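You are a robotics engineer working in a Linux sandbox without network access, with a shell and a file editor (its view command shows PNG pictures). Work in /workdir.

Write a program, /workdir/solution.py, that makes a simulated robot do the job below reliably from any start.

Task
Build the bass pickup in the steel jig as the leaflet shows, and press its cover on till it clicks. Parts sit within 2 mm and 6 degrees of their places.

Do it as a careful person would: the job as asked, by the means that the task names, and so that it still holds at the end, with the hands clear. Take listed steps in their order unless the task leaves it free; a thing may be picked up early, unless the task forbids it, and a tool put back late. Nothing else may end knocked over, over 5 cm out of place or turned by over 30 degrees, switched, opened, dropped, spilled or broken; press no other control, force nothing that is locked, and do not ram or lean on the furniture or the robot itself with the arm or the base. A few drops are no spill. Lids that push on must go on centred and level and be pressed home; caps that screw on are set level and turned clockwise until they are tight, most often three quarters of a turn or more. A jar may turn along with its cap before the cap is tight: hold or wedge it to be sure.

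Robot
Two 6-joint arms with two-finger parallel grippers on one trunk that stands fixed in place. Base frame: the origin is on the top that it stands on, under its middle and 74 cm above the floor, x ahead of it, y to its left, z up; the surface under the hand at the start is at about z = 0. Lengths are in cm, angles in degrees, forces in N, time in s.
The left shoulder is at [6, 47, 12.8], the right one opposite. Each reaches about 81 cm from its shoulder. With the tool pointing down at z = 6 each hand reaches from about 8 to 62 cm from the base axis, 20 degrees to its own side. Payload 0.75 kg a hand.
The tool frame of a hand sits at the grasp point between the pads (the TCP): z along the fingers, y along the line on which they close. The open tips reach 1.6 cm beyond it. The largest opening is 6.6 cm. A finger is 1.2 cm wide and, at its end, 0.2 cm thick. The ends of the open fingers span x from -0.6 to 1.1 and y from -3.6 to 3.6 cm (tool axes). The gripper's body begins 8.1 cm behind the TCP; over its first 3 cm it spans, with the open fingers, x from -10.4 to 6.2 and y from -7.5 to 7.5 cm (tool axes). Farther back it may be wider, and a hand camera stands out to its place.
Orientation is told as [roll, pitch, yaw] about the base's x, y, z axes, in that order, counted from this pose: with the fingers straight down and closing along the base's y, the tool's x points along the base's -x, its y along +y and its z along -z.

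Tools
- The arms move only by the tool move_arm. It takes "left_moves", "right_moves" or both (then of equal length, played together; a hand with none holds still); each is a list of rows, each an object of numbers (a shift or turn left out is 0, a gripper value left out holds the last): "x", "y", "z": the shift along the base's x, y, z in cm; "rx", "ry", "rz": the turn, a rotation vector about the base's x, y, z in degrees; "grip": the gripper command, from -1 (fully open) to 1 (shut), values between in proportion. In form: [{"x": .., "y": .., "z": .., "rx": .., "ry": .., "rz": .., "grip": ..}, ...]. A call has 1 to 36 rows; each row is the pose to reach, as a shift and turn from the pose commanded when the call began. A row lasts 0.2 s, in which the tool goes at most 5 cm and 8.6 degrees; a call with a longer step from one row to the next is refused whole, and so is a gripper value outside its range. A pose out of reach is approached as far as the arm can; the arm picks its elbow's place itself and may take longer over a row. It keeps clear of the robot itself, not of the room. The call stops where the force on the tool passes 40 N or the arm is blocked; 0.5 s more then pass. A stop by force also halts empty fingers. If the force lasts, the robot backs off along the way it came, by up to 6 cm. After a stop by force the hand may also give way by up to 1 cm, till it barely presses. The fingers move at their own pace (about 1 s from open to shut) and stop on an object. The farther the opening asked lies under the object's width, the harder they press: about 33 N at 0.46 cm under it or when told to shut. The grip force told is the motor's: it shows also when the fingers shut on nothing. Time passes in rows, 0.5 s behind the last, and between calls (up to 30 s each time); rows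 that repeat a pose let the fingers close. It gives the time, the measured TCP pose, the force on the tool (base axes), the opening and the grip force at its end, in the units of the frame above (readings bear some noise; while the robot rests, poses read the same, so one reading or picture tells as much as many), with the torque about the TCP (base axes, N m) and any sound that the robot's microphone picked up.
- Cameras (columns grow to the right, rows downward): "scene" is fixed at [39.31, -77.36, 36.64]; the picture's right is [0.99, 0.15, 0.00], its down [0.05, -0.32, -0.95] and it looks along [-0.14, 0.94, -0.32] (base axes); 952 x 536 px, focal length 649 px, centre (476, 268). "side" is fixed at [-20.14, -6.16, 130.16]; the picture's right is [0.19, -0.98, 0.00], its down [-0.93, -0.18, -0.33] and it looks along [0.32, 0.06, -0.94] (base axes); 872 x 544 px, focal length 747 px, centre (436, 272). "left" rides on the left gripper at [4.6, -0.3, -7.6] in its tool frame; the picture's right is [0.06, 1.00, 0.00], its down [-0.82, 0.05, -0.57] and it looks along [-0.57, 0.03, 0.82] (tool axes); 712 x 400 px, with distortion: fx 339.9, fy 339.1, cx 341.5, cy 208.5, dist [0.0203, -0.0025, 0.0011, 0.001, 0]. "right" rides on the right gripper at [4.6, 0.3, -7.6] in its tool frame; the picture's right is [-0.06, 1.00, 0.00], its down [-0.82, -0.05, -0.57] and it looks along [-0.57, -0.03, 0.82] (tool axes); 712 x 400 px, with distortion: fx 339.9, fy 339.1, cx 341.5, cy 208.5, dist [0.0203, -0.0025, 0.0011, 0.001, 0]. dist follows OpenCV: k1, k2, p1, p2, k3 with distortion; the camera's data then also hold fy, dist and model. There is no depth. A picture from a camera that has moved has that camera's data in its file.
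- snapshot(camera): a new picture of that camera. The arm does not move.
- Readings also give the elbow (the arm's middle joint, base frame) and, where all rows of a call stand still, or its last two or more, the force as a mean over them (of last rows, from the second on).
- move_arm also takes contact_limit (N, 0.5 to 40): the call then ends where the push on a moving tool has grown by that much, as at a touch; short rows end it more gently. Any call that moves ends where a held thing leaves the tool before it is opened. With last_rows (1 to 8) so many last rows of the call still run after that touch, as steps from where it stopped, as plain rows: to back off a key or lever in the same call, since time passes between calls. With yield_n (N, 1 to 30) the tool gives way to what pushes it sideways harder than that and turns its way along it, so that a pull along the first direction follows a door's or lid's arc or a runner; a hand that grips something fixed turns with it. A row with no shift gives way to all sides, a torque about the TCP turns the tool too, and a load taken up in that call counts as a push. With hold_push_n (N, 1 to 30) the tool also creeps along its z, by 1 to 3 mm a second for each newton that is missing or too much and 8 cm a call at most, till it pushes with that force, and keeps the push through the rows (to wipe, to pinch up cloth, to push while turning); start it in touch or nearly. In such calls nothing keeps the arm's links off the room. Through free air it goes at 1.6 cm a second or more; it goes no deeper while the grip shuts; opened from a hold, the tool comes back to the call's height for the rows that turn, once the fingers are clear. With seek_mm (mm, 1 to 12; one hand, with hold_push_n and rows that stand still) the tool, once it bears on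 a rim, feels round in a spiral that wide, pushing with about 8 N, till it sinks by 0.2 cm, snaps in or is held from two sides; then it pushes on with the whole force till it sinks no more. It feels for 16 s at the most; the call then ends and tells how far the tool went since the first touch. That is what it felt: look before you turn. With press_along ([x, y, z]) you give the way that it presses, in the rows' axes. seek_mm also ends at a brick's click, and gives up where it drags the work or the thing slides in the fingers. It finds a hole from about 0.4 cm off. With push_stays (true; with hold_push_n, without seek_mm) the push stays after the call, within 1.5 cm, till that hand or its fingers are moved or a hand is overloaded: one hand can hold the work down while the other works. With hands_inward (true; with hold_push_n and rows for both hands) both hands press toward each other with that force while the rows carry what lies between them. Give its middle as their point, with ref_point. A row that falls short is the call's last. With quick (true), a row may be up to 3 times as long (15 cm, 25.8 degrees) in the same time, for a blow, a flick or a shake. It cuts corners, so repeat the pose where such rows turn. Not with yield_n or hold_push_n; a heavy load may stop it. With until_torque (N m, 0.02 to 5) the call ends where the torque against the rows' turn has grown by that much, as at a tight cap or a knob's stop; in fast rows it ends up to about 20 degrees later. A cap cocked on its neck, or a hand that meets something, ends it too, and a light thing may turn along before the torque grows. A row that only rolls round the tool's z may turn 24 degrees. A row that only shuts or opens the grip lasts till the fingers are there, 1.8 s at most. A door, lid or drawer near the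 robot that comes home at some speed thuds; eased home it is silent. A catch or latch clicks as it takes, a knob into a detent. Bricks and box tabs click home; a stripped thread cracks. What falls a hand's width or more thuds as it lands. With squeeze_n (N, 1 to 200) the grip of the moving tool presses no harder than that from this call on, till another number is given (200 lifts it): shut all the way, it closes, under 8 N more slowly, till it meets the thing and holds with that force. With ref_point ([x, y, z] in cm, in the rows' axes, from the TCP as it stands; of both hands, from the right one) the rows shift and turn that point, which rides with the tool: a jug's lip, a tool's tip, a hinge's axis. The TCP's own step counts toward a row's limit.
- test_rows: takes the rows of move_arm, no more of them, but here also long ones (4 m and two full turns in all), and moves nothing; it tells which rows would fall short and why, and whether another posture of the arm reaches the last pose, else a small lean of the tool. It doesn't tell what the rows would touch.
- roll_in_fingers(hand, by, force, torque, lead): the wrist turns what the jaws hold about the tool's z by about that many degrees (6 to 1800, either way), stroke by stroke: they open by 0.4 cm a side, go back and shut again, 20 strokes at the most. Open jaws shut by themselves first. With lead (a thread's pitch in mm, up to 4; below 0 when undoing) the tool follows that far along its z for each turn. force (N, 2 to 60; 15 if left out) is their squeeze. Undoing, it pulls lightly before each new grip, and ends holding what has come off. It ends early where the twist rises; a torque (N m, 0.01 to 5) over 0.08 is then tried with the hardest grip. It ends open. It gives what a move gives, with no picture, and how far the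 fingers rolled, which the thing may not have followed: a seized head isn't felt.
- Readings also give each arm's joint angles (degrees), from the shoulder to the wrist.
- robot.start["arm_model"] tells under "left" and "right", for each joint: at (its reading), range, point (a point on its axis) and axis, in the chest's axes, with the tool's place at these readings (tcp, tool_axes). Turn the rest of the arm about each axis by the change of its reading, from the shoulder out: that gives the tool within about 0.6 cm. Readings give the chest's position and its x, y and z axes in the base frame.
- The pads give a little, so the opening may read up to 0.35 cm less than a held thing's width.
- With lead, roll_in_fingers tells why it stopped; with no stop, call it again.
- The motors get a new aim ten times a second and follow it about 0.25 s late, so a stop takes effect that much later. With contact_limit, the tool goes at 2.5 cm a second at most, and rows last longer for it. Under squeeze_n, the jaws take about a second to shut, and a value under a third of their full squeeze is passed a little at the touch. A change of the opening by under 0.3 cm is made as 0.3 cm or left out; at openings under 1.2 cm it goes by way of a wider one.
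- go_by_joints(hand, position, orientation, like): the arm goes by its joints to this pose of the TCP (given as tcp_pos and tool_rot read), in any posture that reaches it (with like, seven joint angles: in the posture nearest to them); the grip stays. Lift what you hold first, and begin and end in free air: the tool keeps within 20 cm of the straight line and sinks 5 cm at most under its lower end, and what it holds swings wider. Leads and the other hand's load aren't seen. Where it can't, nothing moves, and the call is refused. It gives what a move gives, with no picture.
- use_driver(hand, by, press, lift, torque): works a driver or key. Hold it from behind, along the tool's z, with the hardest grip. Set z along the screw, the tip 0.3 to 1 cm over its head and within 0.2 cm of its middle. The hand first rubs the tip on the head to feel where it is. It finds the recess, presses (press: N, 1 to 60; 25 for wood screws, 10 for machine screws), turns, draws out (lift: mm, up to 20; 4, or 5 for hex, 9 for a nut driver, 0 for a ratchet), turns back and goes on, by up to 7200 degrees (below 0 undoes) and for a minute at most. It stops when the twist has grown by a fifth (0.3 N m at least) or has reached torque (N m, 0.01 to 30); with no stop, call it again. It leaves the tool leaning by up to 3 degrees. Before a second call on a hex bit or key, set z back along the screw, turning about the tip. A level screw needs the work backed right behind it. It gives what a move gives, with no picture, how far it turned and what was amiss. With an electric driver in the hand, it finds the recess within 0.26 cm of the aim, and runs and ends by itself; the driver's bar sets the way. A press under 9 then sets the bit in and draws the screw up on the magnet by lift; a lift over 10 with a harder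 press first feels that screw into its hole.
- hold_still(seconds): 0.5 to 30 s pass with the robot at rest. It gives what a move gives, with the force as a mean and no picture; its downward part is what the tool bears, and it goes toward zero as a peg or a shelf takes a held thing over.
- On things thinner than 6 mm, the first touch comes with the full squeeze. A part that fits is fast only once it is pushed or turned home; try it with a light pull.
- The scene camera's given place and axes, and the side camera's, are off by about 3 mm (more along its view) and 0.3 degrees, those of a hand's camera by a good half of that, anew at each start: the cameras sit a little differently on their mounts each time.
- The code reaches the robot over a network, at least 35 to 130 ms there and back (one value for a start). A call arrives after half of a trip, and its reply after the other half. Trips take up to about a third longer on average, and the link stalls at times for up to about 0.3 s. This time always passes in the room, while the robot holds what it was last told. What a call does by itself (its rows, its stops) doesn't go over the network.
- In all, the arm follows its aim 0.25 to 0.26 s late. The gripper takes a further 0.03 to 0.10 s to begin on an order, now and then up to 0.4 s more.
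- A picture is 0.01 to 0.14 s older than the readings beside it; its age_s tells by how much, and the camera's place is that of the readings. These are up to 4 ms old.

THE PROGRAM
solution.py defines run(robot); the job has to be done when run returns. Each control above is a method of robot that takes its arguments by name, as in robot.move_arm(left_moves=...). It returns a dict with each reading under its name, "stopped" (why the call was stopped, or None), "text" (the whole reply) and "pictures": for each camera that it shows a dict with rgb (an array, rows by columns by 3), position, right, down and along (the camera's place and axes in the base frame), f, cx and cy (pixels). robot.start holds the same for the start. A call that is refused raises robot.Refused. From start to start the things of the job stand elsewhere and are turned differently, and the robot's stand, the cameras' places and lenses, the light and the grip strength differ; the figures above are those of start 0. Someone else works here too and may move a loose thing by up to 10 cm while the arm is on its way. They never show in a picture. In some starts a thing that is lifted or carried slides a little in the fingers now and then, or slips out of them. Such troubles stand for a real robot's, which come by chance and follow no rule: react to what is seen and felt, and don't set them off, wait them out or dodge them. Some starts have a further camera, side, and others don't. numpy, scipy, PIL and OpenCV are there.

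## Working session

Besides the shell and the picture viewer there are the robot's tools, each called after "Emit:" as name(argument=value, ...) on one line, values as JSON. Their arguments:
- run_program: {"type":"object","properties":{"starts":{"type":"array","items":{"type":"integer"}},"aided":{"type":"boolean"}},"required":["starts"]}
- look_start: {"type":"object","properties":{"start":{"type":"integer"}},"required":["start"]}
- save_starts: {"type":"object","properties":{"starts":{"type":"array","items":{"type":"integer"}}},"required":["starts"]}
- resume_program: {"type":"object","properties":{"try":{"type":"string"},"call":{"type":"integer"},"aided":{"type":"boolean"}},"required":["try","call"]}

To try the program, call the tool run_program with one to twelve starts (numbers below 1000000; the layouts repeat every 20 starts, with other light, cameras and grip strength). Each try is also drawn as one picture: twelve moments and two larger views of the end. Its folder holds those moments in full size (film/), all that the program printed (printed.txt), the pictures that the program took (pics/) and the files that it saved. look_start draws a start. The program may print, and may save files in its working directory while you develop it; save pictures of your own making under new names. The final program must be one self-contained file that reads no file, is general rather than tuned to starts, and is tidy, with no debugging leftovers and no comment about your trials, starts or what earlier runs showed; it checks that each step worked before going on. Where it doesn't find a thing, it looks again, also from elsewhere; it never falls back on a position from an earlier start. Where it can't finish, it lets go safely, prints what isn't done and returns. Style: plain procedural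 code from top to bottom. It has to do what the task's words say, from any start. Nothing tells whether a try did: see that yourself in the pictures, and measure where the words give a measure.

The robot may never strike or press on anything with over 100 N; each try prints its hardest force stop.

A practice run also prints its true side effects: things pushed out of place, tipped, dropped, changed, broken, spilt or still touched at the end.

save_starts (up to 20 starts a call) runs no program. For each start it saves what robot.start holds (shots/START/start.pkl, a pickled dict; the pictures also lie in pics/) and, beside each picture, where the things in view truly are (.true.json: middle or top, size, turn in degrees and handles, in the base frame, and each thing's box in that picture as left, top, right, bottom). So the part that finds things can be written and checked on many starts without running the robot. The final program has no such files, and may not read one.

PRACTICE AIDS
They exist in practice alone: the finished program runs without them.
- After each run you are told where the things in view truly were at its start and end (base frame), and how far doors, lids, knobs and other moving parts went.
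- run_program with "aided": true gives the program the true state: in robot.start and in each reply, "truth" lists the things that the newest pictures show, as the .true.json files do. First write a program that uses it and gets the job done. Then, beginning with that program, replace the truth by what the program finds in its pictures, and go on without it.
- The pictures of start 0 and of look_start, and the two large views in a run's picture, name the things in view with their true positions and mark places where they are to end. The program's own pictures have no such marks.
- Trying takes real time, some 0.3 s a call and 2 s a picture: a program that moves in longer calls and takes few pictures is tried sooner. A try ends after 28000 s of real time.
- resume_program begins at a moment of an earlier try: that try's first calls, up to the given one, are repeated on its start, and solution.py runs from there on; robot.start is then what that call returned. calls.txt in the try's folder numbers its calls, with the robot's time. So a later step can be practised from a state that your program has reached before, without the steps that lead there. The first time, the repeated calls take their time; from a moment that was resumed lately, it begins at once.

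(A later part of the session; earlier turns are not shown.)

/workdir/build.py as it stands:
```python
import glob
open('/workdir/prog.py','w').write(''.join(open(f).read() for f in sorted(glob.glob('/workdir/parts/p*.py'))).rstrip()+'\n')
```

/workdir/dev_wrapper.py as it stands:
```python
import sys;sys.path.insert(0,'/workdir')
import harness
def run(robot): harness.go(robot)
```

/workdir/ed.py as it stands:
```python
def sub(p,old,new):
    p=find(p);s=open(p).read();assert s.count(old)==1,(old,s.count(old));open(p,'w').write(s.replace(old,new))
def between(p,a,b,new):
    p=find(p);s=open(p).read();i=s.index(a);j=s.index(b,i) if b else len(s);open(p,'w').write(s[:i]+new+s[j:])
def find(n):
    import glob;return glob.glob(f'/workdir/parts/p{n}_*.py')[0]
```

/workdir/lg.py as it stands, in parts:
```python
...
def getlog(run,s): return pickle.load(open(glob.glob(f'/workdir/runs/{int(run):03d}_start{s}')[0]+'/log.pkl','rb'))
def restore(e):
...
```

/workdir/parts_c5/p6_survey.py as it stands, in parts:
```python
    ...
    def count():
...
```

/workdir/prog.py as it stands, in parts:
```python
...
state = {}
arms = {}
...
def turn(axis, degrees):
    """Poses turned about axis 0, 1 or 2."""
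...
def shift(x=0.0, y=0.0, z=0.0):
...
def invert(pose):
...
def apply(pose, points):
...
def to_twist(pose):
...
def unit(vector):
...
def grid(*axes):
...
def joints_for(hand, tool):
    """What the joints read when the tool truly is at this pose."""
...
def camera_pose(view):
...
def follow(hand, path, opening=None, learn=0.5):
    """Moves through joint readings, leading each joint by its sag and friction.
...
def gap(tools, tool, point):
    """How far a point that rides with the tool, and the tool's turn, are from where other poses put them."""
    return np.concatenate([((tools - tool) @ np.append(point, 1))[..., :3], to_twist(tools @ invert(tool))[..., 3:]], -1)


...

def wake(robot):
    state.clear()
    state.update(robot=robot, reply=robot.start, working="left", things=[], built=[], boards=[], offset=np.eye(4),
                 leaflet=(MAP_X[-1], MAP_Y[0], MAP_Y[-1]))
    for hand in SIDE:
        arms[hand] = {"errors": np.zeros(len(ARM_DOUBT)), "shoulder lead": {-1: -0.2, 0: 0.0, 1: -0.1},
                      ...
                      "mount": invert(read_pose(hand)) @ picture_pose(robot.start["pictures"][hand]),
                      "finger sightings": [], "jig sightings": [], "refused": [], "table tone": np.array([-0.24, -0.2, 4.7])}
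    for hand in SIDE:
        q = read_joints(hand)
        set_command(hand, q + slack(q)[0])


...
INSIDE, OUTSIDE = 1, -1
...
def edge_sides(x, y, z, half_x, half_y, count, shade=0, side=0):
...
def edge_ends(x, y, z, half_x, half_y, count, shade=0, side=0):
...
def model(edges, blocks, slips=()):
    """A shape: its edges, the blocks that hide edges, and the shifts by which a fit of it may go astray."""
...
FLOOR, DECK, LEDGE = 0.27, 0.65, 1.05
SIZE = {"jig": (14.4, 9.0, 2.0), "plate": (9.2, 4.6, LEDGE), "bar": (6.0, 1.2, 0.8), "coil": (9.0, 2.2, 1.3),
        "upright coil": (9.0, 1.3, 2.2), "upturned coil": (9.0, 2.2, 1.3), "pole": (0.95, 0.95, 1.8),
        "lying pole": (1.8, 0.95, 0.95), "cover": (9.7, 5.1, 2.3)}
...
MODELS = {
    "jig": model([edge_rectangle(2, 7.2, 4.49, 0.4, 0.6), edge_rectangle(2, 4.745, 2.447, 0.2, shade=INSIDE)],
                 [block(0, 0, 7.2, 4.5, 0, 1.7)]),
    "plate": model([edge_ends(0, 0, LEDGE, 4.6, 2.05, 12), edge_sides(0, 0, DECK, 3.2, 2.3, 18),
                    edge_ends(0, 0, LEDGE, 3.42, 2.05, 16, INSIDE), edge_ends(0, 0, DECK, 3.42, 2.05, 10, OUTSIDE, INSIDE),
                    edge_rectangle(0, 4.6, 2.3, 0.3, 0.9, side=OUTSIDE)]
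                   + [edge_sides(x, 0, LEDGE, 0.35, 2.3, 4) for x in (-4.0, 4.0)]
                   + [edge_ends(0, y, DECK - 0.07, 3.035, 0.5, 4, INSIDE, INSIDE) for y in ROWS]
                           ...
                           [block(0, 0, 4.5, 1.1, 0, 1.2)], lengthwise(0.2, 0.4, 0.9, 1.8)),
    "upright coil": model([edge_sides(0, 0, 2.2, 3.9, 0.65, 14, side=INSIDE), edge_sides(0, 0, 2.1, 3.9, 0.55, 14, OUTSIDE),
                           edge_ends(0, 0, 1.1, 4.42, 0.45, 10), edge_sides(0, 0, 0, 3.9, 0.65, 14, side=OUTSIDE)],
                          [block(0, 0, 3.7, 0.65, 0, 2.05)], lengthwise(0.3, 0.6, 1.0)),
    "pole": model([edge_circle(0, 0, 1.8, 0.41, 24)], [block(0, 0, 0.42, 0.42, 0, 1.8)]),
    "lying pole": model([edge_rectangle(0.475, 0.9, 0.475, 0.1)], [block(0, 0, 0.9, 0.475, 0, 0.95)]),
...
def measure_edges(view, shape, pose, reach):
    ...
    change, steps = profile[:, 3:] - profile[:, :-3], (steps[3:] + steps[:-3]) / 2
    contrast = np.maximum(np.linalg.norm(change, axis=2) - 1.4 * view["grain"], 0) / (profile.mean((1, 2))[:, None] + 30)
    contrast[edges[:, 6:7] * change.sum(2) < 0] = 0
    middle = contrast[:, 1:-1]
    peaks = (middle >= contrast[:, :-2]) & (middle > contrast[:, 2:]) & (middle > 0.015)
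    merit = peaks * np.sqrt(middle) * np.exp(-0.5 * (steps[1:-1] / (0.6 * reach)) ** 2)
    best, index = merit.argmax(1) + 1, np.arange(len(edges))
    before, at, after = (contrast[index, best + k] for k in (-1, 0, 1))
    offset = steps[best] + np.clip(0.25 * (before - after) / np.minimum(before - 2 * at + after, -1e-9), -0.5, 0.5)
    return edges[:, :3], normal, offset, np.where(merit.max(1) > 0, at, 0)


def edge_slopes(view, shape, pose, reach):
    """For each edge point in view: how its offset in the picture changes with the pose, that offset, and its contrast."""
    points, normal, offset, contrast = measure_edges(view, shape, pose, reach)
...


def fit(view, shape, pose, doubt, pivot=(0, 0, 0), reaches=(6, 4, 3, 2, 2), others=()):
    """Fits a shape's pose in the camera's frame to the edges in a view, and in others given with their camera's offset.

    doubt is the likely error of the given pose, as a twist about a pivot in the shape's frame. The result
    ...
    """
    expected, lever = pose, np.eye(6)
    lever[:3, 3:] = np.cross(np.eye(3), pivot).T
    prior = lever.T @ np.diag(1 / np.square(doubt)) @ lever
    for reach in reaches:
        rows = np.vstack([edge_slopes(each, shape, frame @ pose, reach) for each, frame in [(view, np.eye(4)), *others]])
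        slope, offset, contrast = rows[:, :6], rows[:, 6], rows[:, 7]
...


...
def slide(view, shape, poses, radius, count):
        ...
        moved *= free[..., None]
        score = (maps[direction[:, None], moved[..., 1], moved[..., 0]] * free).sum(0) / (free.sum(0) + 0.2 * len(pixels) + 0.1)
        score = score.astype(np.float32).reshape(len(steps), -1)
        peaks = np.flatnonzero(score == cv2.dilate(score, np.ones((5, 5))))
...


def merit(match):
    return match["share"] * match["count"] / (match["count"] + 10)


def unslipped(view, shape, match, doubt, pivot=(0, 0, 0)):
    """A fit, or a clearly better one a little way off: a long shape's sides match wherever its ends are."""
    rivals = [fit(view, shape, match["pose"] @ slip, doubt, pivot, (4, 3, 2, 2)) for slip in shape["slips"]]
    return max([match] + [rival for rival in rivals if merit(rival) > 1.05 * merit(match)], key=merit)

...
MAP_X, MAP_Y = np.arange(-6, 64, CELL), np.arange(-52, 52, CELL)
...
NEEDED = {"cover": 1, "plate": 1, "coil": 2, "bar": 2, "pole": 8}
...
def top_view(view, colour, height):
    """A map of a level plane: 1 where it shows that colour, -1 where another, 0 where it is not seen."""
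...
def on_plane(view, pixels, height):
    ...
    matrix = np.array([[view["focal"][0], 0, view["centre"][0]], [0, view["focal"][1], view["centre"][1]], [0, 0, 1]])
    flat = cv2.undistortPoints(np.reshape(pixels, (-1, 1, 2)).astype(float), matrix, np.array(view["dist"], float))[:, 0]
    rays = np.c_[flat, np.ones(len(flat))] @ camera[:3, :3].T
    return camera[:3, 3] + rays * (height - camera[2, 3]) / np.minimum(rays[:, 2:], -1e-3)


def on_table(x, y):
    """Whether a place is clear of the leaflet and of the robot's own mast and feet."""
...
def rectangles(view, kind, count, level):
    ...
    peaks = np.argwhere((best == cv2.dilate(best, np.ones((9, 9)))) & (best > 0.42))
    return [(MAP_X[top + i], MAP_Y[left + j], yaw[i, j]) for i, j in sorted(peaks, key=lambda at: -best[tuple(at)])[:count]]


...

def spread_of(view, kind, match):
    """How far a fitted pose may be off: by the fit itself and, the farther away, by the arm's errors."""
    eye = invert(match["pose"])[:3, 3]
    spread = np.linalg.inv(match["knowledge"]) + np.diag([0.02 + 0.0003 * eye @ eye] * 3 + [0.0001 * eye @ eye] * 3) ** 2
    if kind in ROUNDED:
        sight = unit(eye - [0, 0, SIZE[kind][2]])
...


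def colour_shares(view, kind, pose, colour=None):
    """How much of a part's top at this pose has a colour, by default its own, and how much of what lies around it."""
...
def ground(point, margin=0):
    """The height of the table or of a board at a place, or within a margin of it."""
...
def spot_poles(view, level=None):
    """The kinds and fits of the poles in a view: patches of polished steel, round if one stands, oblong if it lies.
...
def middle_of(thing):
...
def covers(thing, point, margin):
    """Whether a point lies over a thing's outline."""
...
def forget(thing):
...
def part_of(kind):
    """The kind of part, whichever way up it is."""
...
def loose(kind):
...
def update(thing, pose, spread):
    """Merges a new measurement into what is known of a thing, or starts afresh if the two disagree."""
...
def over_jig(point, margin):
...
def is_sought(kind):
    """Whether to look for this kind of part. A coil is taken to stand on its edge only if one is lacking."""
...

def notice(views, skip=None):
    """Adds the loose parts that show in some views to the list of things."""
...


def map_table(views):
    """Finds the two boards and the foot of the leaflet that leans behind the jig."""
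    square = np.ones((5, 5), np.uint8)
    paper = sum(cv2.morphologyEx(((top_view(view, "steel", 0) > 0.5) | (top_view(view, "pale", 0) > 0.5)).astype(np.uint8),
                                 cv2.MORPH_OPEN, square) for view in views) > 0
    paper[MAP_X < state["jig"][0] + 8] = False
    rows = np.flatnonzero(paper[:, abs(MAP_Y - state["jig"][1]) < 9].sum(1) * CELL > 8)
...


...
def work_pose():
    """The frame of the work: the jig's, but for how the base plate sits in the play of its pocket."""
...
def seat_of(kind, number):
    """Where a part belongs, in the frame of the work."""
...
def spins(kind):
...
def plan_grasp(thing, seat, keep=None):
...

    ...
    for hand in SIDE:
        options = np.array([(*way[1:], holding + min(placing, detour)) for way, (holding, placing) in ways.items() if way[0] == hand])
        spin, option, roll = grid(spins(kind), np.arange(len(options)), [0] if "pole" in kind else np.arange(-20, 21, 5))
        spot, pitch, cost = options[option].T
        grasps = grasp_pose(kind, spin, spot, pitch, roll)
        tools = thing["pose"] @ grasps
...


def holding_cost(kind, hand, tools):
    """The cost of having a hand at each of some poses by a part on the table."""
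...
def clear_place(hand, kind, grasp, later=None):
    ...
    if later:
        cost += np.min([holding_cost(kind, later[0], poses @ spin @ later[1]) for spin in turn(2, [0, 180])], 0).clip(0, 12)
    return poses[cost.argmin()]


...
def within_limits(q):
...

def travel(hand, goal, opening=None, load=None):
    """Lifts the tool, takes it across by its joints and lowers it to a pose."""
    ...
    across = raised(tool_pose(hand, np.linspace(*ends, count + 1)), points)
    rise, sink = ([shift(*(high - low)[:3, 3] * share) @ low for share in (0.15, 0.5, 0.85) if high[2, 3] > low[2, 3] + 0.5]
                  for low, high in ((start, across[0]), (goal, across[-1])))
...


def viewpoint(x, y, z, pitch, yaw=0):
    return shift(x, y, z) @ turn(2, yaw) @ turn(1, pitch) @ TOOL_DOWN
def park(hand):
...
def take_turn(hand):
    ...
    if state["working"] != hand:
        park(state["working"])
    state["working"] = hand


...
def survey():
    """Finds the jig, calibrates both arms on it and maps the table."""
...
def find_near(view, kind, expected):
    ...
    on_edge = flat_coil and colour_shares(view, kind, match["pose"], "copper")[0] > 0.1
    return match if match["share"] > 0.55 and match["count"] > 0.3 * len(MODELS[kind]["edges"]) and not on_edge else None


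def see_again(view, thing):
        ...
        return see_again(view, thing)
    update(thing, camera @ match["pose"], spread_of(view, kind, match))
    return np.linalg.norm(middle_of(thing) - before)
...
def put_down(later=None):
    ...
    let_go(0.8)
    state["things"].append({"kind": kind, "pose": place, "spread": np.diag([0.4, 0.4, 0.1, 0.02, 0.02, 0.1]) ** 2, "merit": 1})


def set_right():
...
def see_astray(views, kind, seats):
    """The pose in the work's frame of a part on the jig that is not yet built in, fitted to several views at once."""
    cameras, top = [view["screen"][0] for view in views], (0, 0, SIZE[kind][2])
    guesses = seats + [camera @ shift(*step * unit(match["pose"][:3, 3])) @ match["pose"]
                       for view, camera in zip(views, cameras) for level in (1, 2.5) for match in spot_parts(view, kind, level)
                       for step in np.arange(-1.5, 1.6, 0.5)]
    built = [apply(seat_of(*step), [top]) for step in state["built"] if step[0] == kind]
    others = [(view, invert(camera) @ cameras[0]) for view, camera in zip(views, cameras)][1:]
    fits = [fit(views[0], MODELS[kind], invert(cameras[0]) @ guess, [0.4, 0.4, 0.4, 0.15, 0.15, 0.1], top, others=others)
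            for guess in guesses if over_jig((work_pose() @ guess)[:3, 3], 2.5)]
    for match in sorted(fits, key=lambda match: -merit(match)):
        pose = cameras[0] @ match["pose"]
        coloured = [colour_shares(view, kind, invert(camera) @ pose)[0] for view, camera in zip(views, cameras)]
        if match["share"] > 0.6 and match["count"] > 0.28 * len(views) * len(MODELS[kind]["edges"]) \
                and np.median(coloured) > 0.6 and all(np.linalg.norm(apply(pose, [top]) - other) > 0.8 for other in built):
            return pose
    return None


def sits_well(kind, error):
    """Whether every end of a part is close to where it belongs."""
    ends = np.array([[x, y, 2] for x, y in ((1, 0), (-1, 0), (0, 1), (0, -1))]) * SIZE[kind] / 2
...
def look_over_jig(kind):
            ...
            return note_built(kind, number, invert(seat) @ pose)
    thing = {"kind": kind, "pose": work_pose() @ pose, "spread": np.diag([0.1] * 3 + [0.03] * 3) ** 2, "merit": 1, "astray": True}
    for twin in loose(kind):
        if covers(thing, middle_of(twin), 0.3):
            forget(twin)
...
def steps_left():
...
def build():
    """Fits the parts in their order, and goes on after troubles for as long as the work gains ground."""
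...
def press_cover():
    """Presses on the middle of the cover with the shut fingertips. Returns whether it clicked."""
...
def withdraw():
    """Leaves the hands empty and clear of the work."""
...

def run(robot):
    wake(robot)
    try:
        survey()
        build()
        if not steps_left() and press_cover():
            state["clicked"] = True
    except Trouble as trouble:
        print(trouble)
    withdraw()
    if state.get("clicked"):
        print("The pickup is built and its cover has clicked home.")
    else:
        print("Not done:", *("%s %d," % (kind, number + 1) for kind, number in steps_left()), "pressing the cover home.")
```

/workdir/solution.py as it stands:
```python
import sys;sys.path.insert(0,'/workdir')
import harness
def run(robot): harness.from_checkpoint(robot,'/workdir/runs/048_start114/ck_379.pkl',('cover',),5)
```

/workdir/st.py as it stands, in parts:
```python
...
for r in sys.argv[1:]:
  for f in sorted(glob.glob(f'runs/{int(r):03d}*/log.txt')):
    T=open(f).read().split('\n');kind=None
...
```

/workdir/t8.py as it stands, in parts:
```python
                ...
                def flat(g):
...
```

```bash
cd /workdir; cp prog.py tmp/prog_before_tidy.py; python3 - <<'E'
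from ed import *
sub(2,'''    return np.concatenate([((tools - tool) @ np.append(point, 1))[..., :3], to_twist(tools @ invert(tool))[..., 3:]], -1)
''','''    moved = (tools - tool) @ np.append(point, 1)
    return np.concatenate([moved[..., :3], to_twist(tools @ invert(tool))[..., 3:]], -1)
''')
sub(2,'''                      "finger sightings": [], "jig sightings": [], "refused": [], "table tone": np.array([-0.24, -0.2, 4.7])}
''','''                      "finger sightings": [], "jig sightings": [], "refused": [],
                      "table tone": np.array([-0.24, -0.2, 4.7])}
''')
sub(2,'''def wake(robot):
''','''def wake(robot):
    """Sets up what is known at the outset and takes command of both arms."""
''')
sub(3,'''                    edge_ends(0, 0, LEDGE, 3.42, 2.05, 16, INSIDE), edge_ends(0, 0, DECK, 3.42, 2.05, 10, OUTSIDE, INSIDE),
''','''                    edge_ends(0, 0, LEDGE, 3.42, 2.05, 16, INSIDE),
                    edge_ends(0, 0, DECK, 3.42, 2.05, 10, OUTSIDE, INSIDE),
''')
sub(3,'''    "upright coil": model([edge_sides(0, 0, 2.2, 3.9, 0.65, 14, side=INSIDE), edge_sides(0, 0, 2.1, 3.9, 0.55, 14, OUTSIDE),
                           edge_ends(0, 0, 1.1, 4.42, 0.45, 10), edge_sides(0, 0, 0, 3.9, 0.65, 14, side=OUTSIDE)],
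''','''    "upright coil": model([edge_sides(0, 0, 2.2, 3.9, 0.65, 14, side=INSIDE),
                           edge_sides(0, 0, 2.1, 3.9, 0.55, 14, OUTSIDE), edge_ends(0, 0, 1.1, 4.42, 0.45, 10),
                           edge_sides(0, 0, 0, 3.9, 0.65, 14, side=OUTSIDE)],
''')
sub(3,'''    contrast = np.maximum(np.linalg.norm(change, axis=2) - 1.4 * view["grain"], 0) / (profile.mean((1, 2))[:, None] + 30)
''','''    contrast = np.maximum(np.linalg.norm(change, axis=2) - 1.4 * view["grain"], 0)
    contrast /= profile.mean((1, 2))[:, None] + 30
''')
sub(3,'''    merit = peaks * np.sqrt(middle) * np.exp(-0.5 * (steps[1:-1] / (0.6 * reach)) ** 2)
    best, index = merit.argmax(1) + 1, np.arange(len(edges))''','''    score = peaks * np.sqrt(middle) * np.exp(-0.5 * (steps[1:-1] / (0.6 * reach)) ** 2)
    best, index = score.argmax(1) + 1, np.arange(len(edges))''')
sub(3,'np.where(merit.max(1) > 0, at, 0)','np.where(score.max(1) > 0, at, 0)')
sub(3,'''"""For each edge point in view: how its offset in the picture changes with the pose, that offset, and its contrast."""''','''"""For each edge point in view: how its offset in the picture changes with the pose, that offset, its contrast."""''')
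sub(3,'''    expected, lever = pose, np.eye(6)
''','''    expected, views, lever = pose, [(view, np.eye(4)), *others], np.eye(6)
''')
sub(3,'for each, frame in [(view, np.eye(4)), *others]])','for each, frame in views])')
sub(3,'''"""Fits a shape's pose in the camera's frame to the edges in a view, and in others given with their camera's offset.
''','''"""Fits a shape's pose in the camera's frame to the edges in a view, and in others given with their cameras' poses.
''')
sub(3,'''        score = (maps[direction[:, None], moved[..., 1], moved[..., 0]] * free).sum(0) / (free.sum(0) + 0.2 * len(pixels) + 0.1)
        score = score.astype(np.float32).reshape(len(steps), -1)''','''        score = (maps[direction[:, None], moved[..., 1], moved[..., 0]] * free).sum(0)
        score = (score / (free.sum(0) + 0.2 * len(pixels) + 0.1)).astype(np.float32).reshape(len(steps), -1)''')
sub(3,'''def merit(match):
    return match["share"] * match["count"] / (match["count"] + 10)
''','''def merit(match):
    return match["share"] * match["count"] / (match["count"] + 10)


def is_borne_out(match, kind, share, in_view):
    """Whether a fit had enough of a part's edges in view, and the pictures bear out enough of these."""
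    return match["share"] > share and match["count"] > in_view * len(MODELS[kind]["edges"])
''')
sub(4,'''    flat = cv2.undistortPoints(np.reshape(pixels, (-1, 1, 2)).astype(float), matrix, np.array(view["dist"], float))[:, 0]
    rays = np.c_[flat, np.ones(len(flat))]''','''    flat = cv2.undistortPoints(np.reshape(pixels, (-1, 1, 2)).astype(float), matrix, np.array(view["dist"], float))
    rays = np.c_[flat[:, 0], np.ones(len(flat))]''')
sub(4,'''    return [(MAP_X[top + i], MAP_Y[left + j], yaw[i, j]) for i, j in sorted(peaks, key=lambda at: -best[tuple(at)])[:count]]
''','''    peaks = sorted(peaks, key=lambda peak: -best[tuple(peak)])[:count]
    return [(MAP_X[top + i], MAP_Y[left + j], yaw[i, j]) for i, j in peaks]
''')
sub(4,'def spread_of(view, kind, match):','def spread_of(kind, match):')
sub(4,'''    spread = np.linalg.inv(match["knowledge"]) + np.diag([0.02 + 0.0003 * eye @ eye] * 3 + [0.0001 * eye @ eye] * 3) ** 2
''','''    length, angle = 0.02 + 0.0003 * eye @ eye, 0.0001 * eye @ eye
    spread = np.linalg.inv(match["knowledge"]) + np.diag([length] * 3 + [angle] * 3) ** 2
''')
sub(4,'''        if match["share"] > (0.72 if kind == "bar" else 0.62) and match["count"] > 0.35 * len(MODELS[kind]["edges"]) \\
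                and inside > 0.75 and around < (0.7 if level else 0.45):''','''        if is_borne_out(match, kind, 0.72 if kind == "bar" else 0.62, 0.35) \\
                and inside > 0.75 and around < (0.7 if level else 0.45):''')
between(4,'def notice(','def map_table(','''def could_be_loose(thing):
    """Whether a find rests on the table or a board, off the jig, and is not just a patch on a longer part."""
    kind, middle = thing["kind"], middle_of(thing)
    longer = [other for other in state["things"]
              if part_of(other["kind"]) != part_of(kind) and SIZE[other["kind"]][0] > SIZE[kind][0]]
    return (-0.8 < middle[2] - SIZE[kind][2] / 2 < ground(middle, 3) + 1.6 and on_table(*middle[:2])
            and not over_jig(middle, 0.2) and not any(covers(other, middle, 0) for other in longer))


def note_find(view, kind, match, skip):
    """Adds a part that shows in a view to the list of things, or merges it with the one that is known there."""
    new = {"kind": kind, "pose": camera_pose(view) @ match["pose"], "spread": spread_of(kind, match),
           "merit": merit(match)}
    if not could_be_loose(new):
        return
    old = next((thing for thing in loose(kind) if covers(thing, middle_of(new), 0.6)), None)
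    if old is None or (old is not skip and old["kind"] != kind):
        forget(old)
        state["things"].append(new)
    elif old is not skip and new["merit"] > 0.8 * old["merit"]:
        update(old, new["pose"], new["spread"])
        old["merit"] = max(old["merit"], new["merit"])


def notice(views, skip=None):
    """Notes the loose parts that show in some views, but leaves what is known of one thing alone."""
    for sought in (*NEEDED, "upright coil"):
        for view in views if is_sought(sought) else ():
            finds = spot_poles(view) if sought == "pole" else [(sought, match) for match in spot_parts(view, sought)]
            for kind, match in finds:
                note_find(view, kind, match, skip)


''')
sub(4,'''    paper = sum(cv2.morphologyEx(((top_view(view, "steel", 0) > 0.5) | (top_view(view, "pale", 0) > 0.5)).astype(np.uint8),
                                 cv2.MORPH_OPEN, square) for view in views) > 0
''','''    bright = [np.maximum(top_view(view, "steel", 0), top_view(view, "pale", 0)) > 0.5 for view in views]
    paper = sum(cv2.morphologyEx(plane.astype(np.uint8), cv2.MORPH_OPEN, square) for plane in bright) > 0
''')
sub(5,'''        options = np.array([(*way[1:], holding + min(placing, detour)) for way, (holding, placing) in ways.items() if way[0] == hand])
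        spin, option, roll = grid(spins(kind), np.arange(len(options)), [0] if "pole" in kind else np.arange(-20, 21, 5))
''','''        options = np.array([(*way[1:], holding + min(placing, detour))
                            for way, (holding, placing) in ways.items() if way[0] == hand])
        spin, option, roll = grid(spins(kind), range(len(options)), [0] if "pole" in kind else range(-20, 21, 5))
''')
sub(5,'''        cost += np.min([holding_cost(kind, later[0], poses @ spin @ later[1]) for spin in turn(2, [0, 180])], 0).clip(0, 12)
''','''        taking = [holding_cost(kind, later[0], poses @ spin @ later[1]) for spin in turn(2, [0, 180])]
        cost += np.min(taking, 0).clip(0, 12)
''')
between(5,'''    rise, sink = (''','''def viewpoint(''','''    path = joints_for(hand, np.array([*steps_up(start, across[0]), *across, *steps_up(goal, across[-1])[::-1], goal]))
    follow(hand, within_limits(path), opening, learn=0.3)


''')
sub(5,'''def travel(''','''def steps_up(low, high):
    """The poses on the way from a low pose up to a high one."""
    rise = (high - low)[:3, 3]
    return [shift(*rise * share) @ low for share in (0.15, 0.5, 0.85) if rise[2] > 0.5]


def travel(''')
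sub(7,'''    return match if match["share"] > 0.55 and match["count"] > 0.3 * len(MODELS[kind]["edges"]) and not on_edge else None
''','''    return match if is_borne_out(match, kind, 0.55, 0.3) and not on_edge else None
''')
sub(7,'spread_of(view, kind, match))','spread_of(kind, match))')
sub(7,'''    state["things"].append({"kind": kind, "pose": place, "spread": np.diag([0.4, 0.4, 0.1, 0.02, 0.02, 0.1]) ** 2, "merit": 1})
''','''    state["things"].append({"kind": kind, "pose": place, "spread": np.diag([0.4, 0.4, 0.1, 0.02, 0.02, 0.1]) ** 2,
                            "merit": 1})
''')
between(7,'''    cameras, top = [view["screen"][0] for view in views]''','def sits_well(','''    cameras, top = [view["screen"][0] for view in views], (0, 0, SIZE[kind][2])
    guesses = seats + [camera @ shift(*step * unit(match["pose"][:3, 3])) @ match["pose"]
                       for view, camera in zip(views, cameras) for level in (1, 2.5)
                       for match in spot_parts(view, kind, level) for step in np.arange(-1.5, 1.6, 0.5)]
    built = [apply(seat_of(*step), [top]) for step in state["built"] if step[0] == kind]
    others = [(view, invert(camera) @ cameras[0]) for view, camera in zip(views, cameras)][1:]
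    doubt = [0.4, 0.4, 0.4, 0.15, 0.15, 0.1]
    fits = [fit(views[0], MODELS[kind], invert(cameras[0]) @ guess, doubt, top, others=others)
            for guess in guesses if over_jig((work_pose() @ guess)[:3, 3], 2.5)]
    for match in sorted(fits, key=lambda match: -merit(match)):
        pose = cameras[0] @ match["pose"]
        coloured = [colour_shares(view, kind, invert(camera) @ pose)[0] for view, camera in zip(views, cameras)]
        if is_borne_out(match, kind, 0.6, 0.28 * len(views)) and np.median(coloured) > 0.6 \\
                and all(np.linalg.norm(apply(pose, [top]) - other) > 0.8 for other in built):
            return pose
    return None


''')
sub(7,'''    thing = {"kind": kind, "pose": work_pose() @ pose, "spread": np.diag([0.1] * 3 + [0.03] * 3) ** 2, "merit": 1, "astray": True}
''','''    thing = {"kind": kind, "pose": work_pose() @ pose, "spread": np.diag([0.1] * 3 + [0.03] * 3) ** 2,
             "merit": 1, "astray": True}
''')
between(7,'def run(robot):',None,'''def run(robot):
    wake(robot)
    clicked = False
    try:
        survey()
        build()
        clicked = not steps_left() and press_cover()
    except (Trouble, robot.Refused) as trouble:
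        print(trouble)
    withdraw()
    if clicked:
        print("The pickup is built and its cover has clicked home.")
    else:
        left = ["fitting %s %d" % (kind, number + 1) for kind, number in steps_left()]
        print("Not done:", ", ".join(left + ["pressing the cover home"]))
''')
sub(7,'''            park(state["working"])
            return
        except Trouble as trouble:''','''            park(state["working"])
            return
        except (Trouble, state["robot"].Refused) as trouble:''')
E
python3 build.py; awk 'length>120{print FILENAME":"FNR":"length": "$0}' parts/p*.py
cat > t71.py <<'E'
"compares notice() before and after tidying"
import importlib.util
from lg import *
sp=importlib.util.spec_from_file_location('old','/workdir/tmp/prog_before_tidy.py');O=importlib.util.module_from_spec(sp);sp.loader.exec_module(O)
O.state=prog.state;O.arms=prog.arms
for r,s in ((48,113),(48,116)):
    L=getlog(r,s);k=[i for i,e in enumerate(L) if e['state'][0]['things']][0]
    res=[]
    for M in (O,prog):
        restore(L[k]);vs=[view(e,True) for e in L[:k] if e['by']=='sweep'];prog.state['things']=[]
        M.map_table(vs);M.notice(vs);res.append([(t['kind'],prog.middle_of(t).round(3).tolist()) for t in prog.state['things']]+[prog.state['leaflet']])
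    print(res[0]==res[1],len(res[0]))
E
python3 t71.py
```

```text
True 15
True 15
```

```bash
cd /workdir; cp dev_wrapper.py solution.py; cp -r parts parts_c12b; cat > sm.py <<'E'
"sm.py RUN..: one line a try: troubles, tilts of built parts, catches"
import glob,re,sys
for r in sys.argv[1:]:
  for f in sorted(glob.glob(f'runs/{int(r):03d}*/log.txt')):
    T=open(f).read()
    tr=[re.sub(r'#\d+ |TROUBLE in |the commanded.*|was stopped: stopped in','',l.strip())[:75] for l in T.split('\n') if 'TROUBLE' in l]
    tilt=[m for m in re.findall(r'seated (\w+) .*tilt \d+/(\d+)',T) if int(m[1])>3]
    print(f[5:-8],'caught',T.count('lowered False'),'tilted',tilt,'push',re.findall(r'PUSH (\d+ \w+)',T),tr)
E
```

```text
(no output)
```

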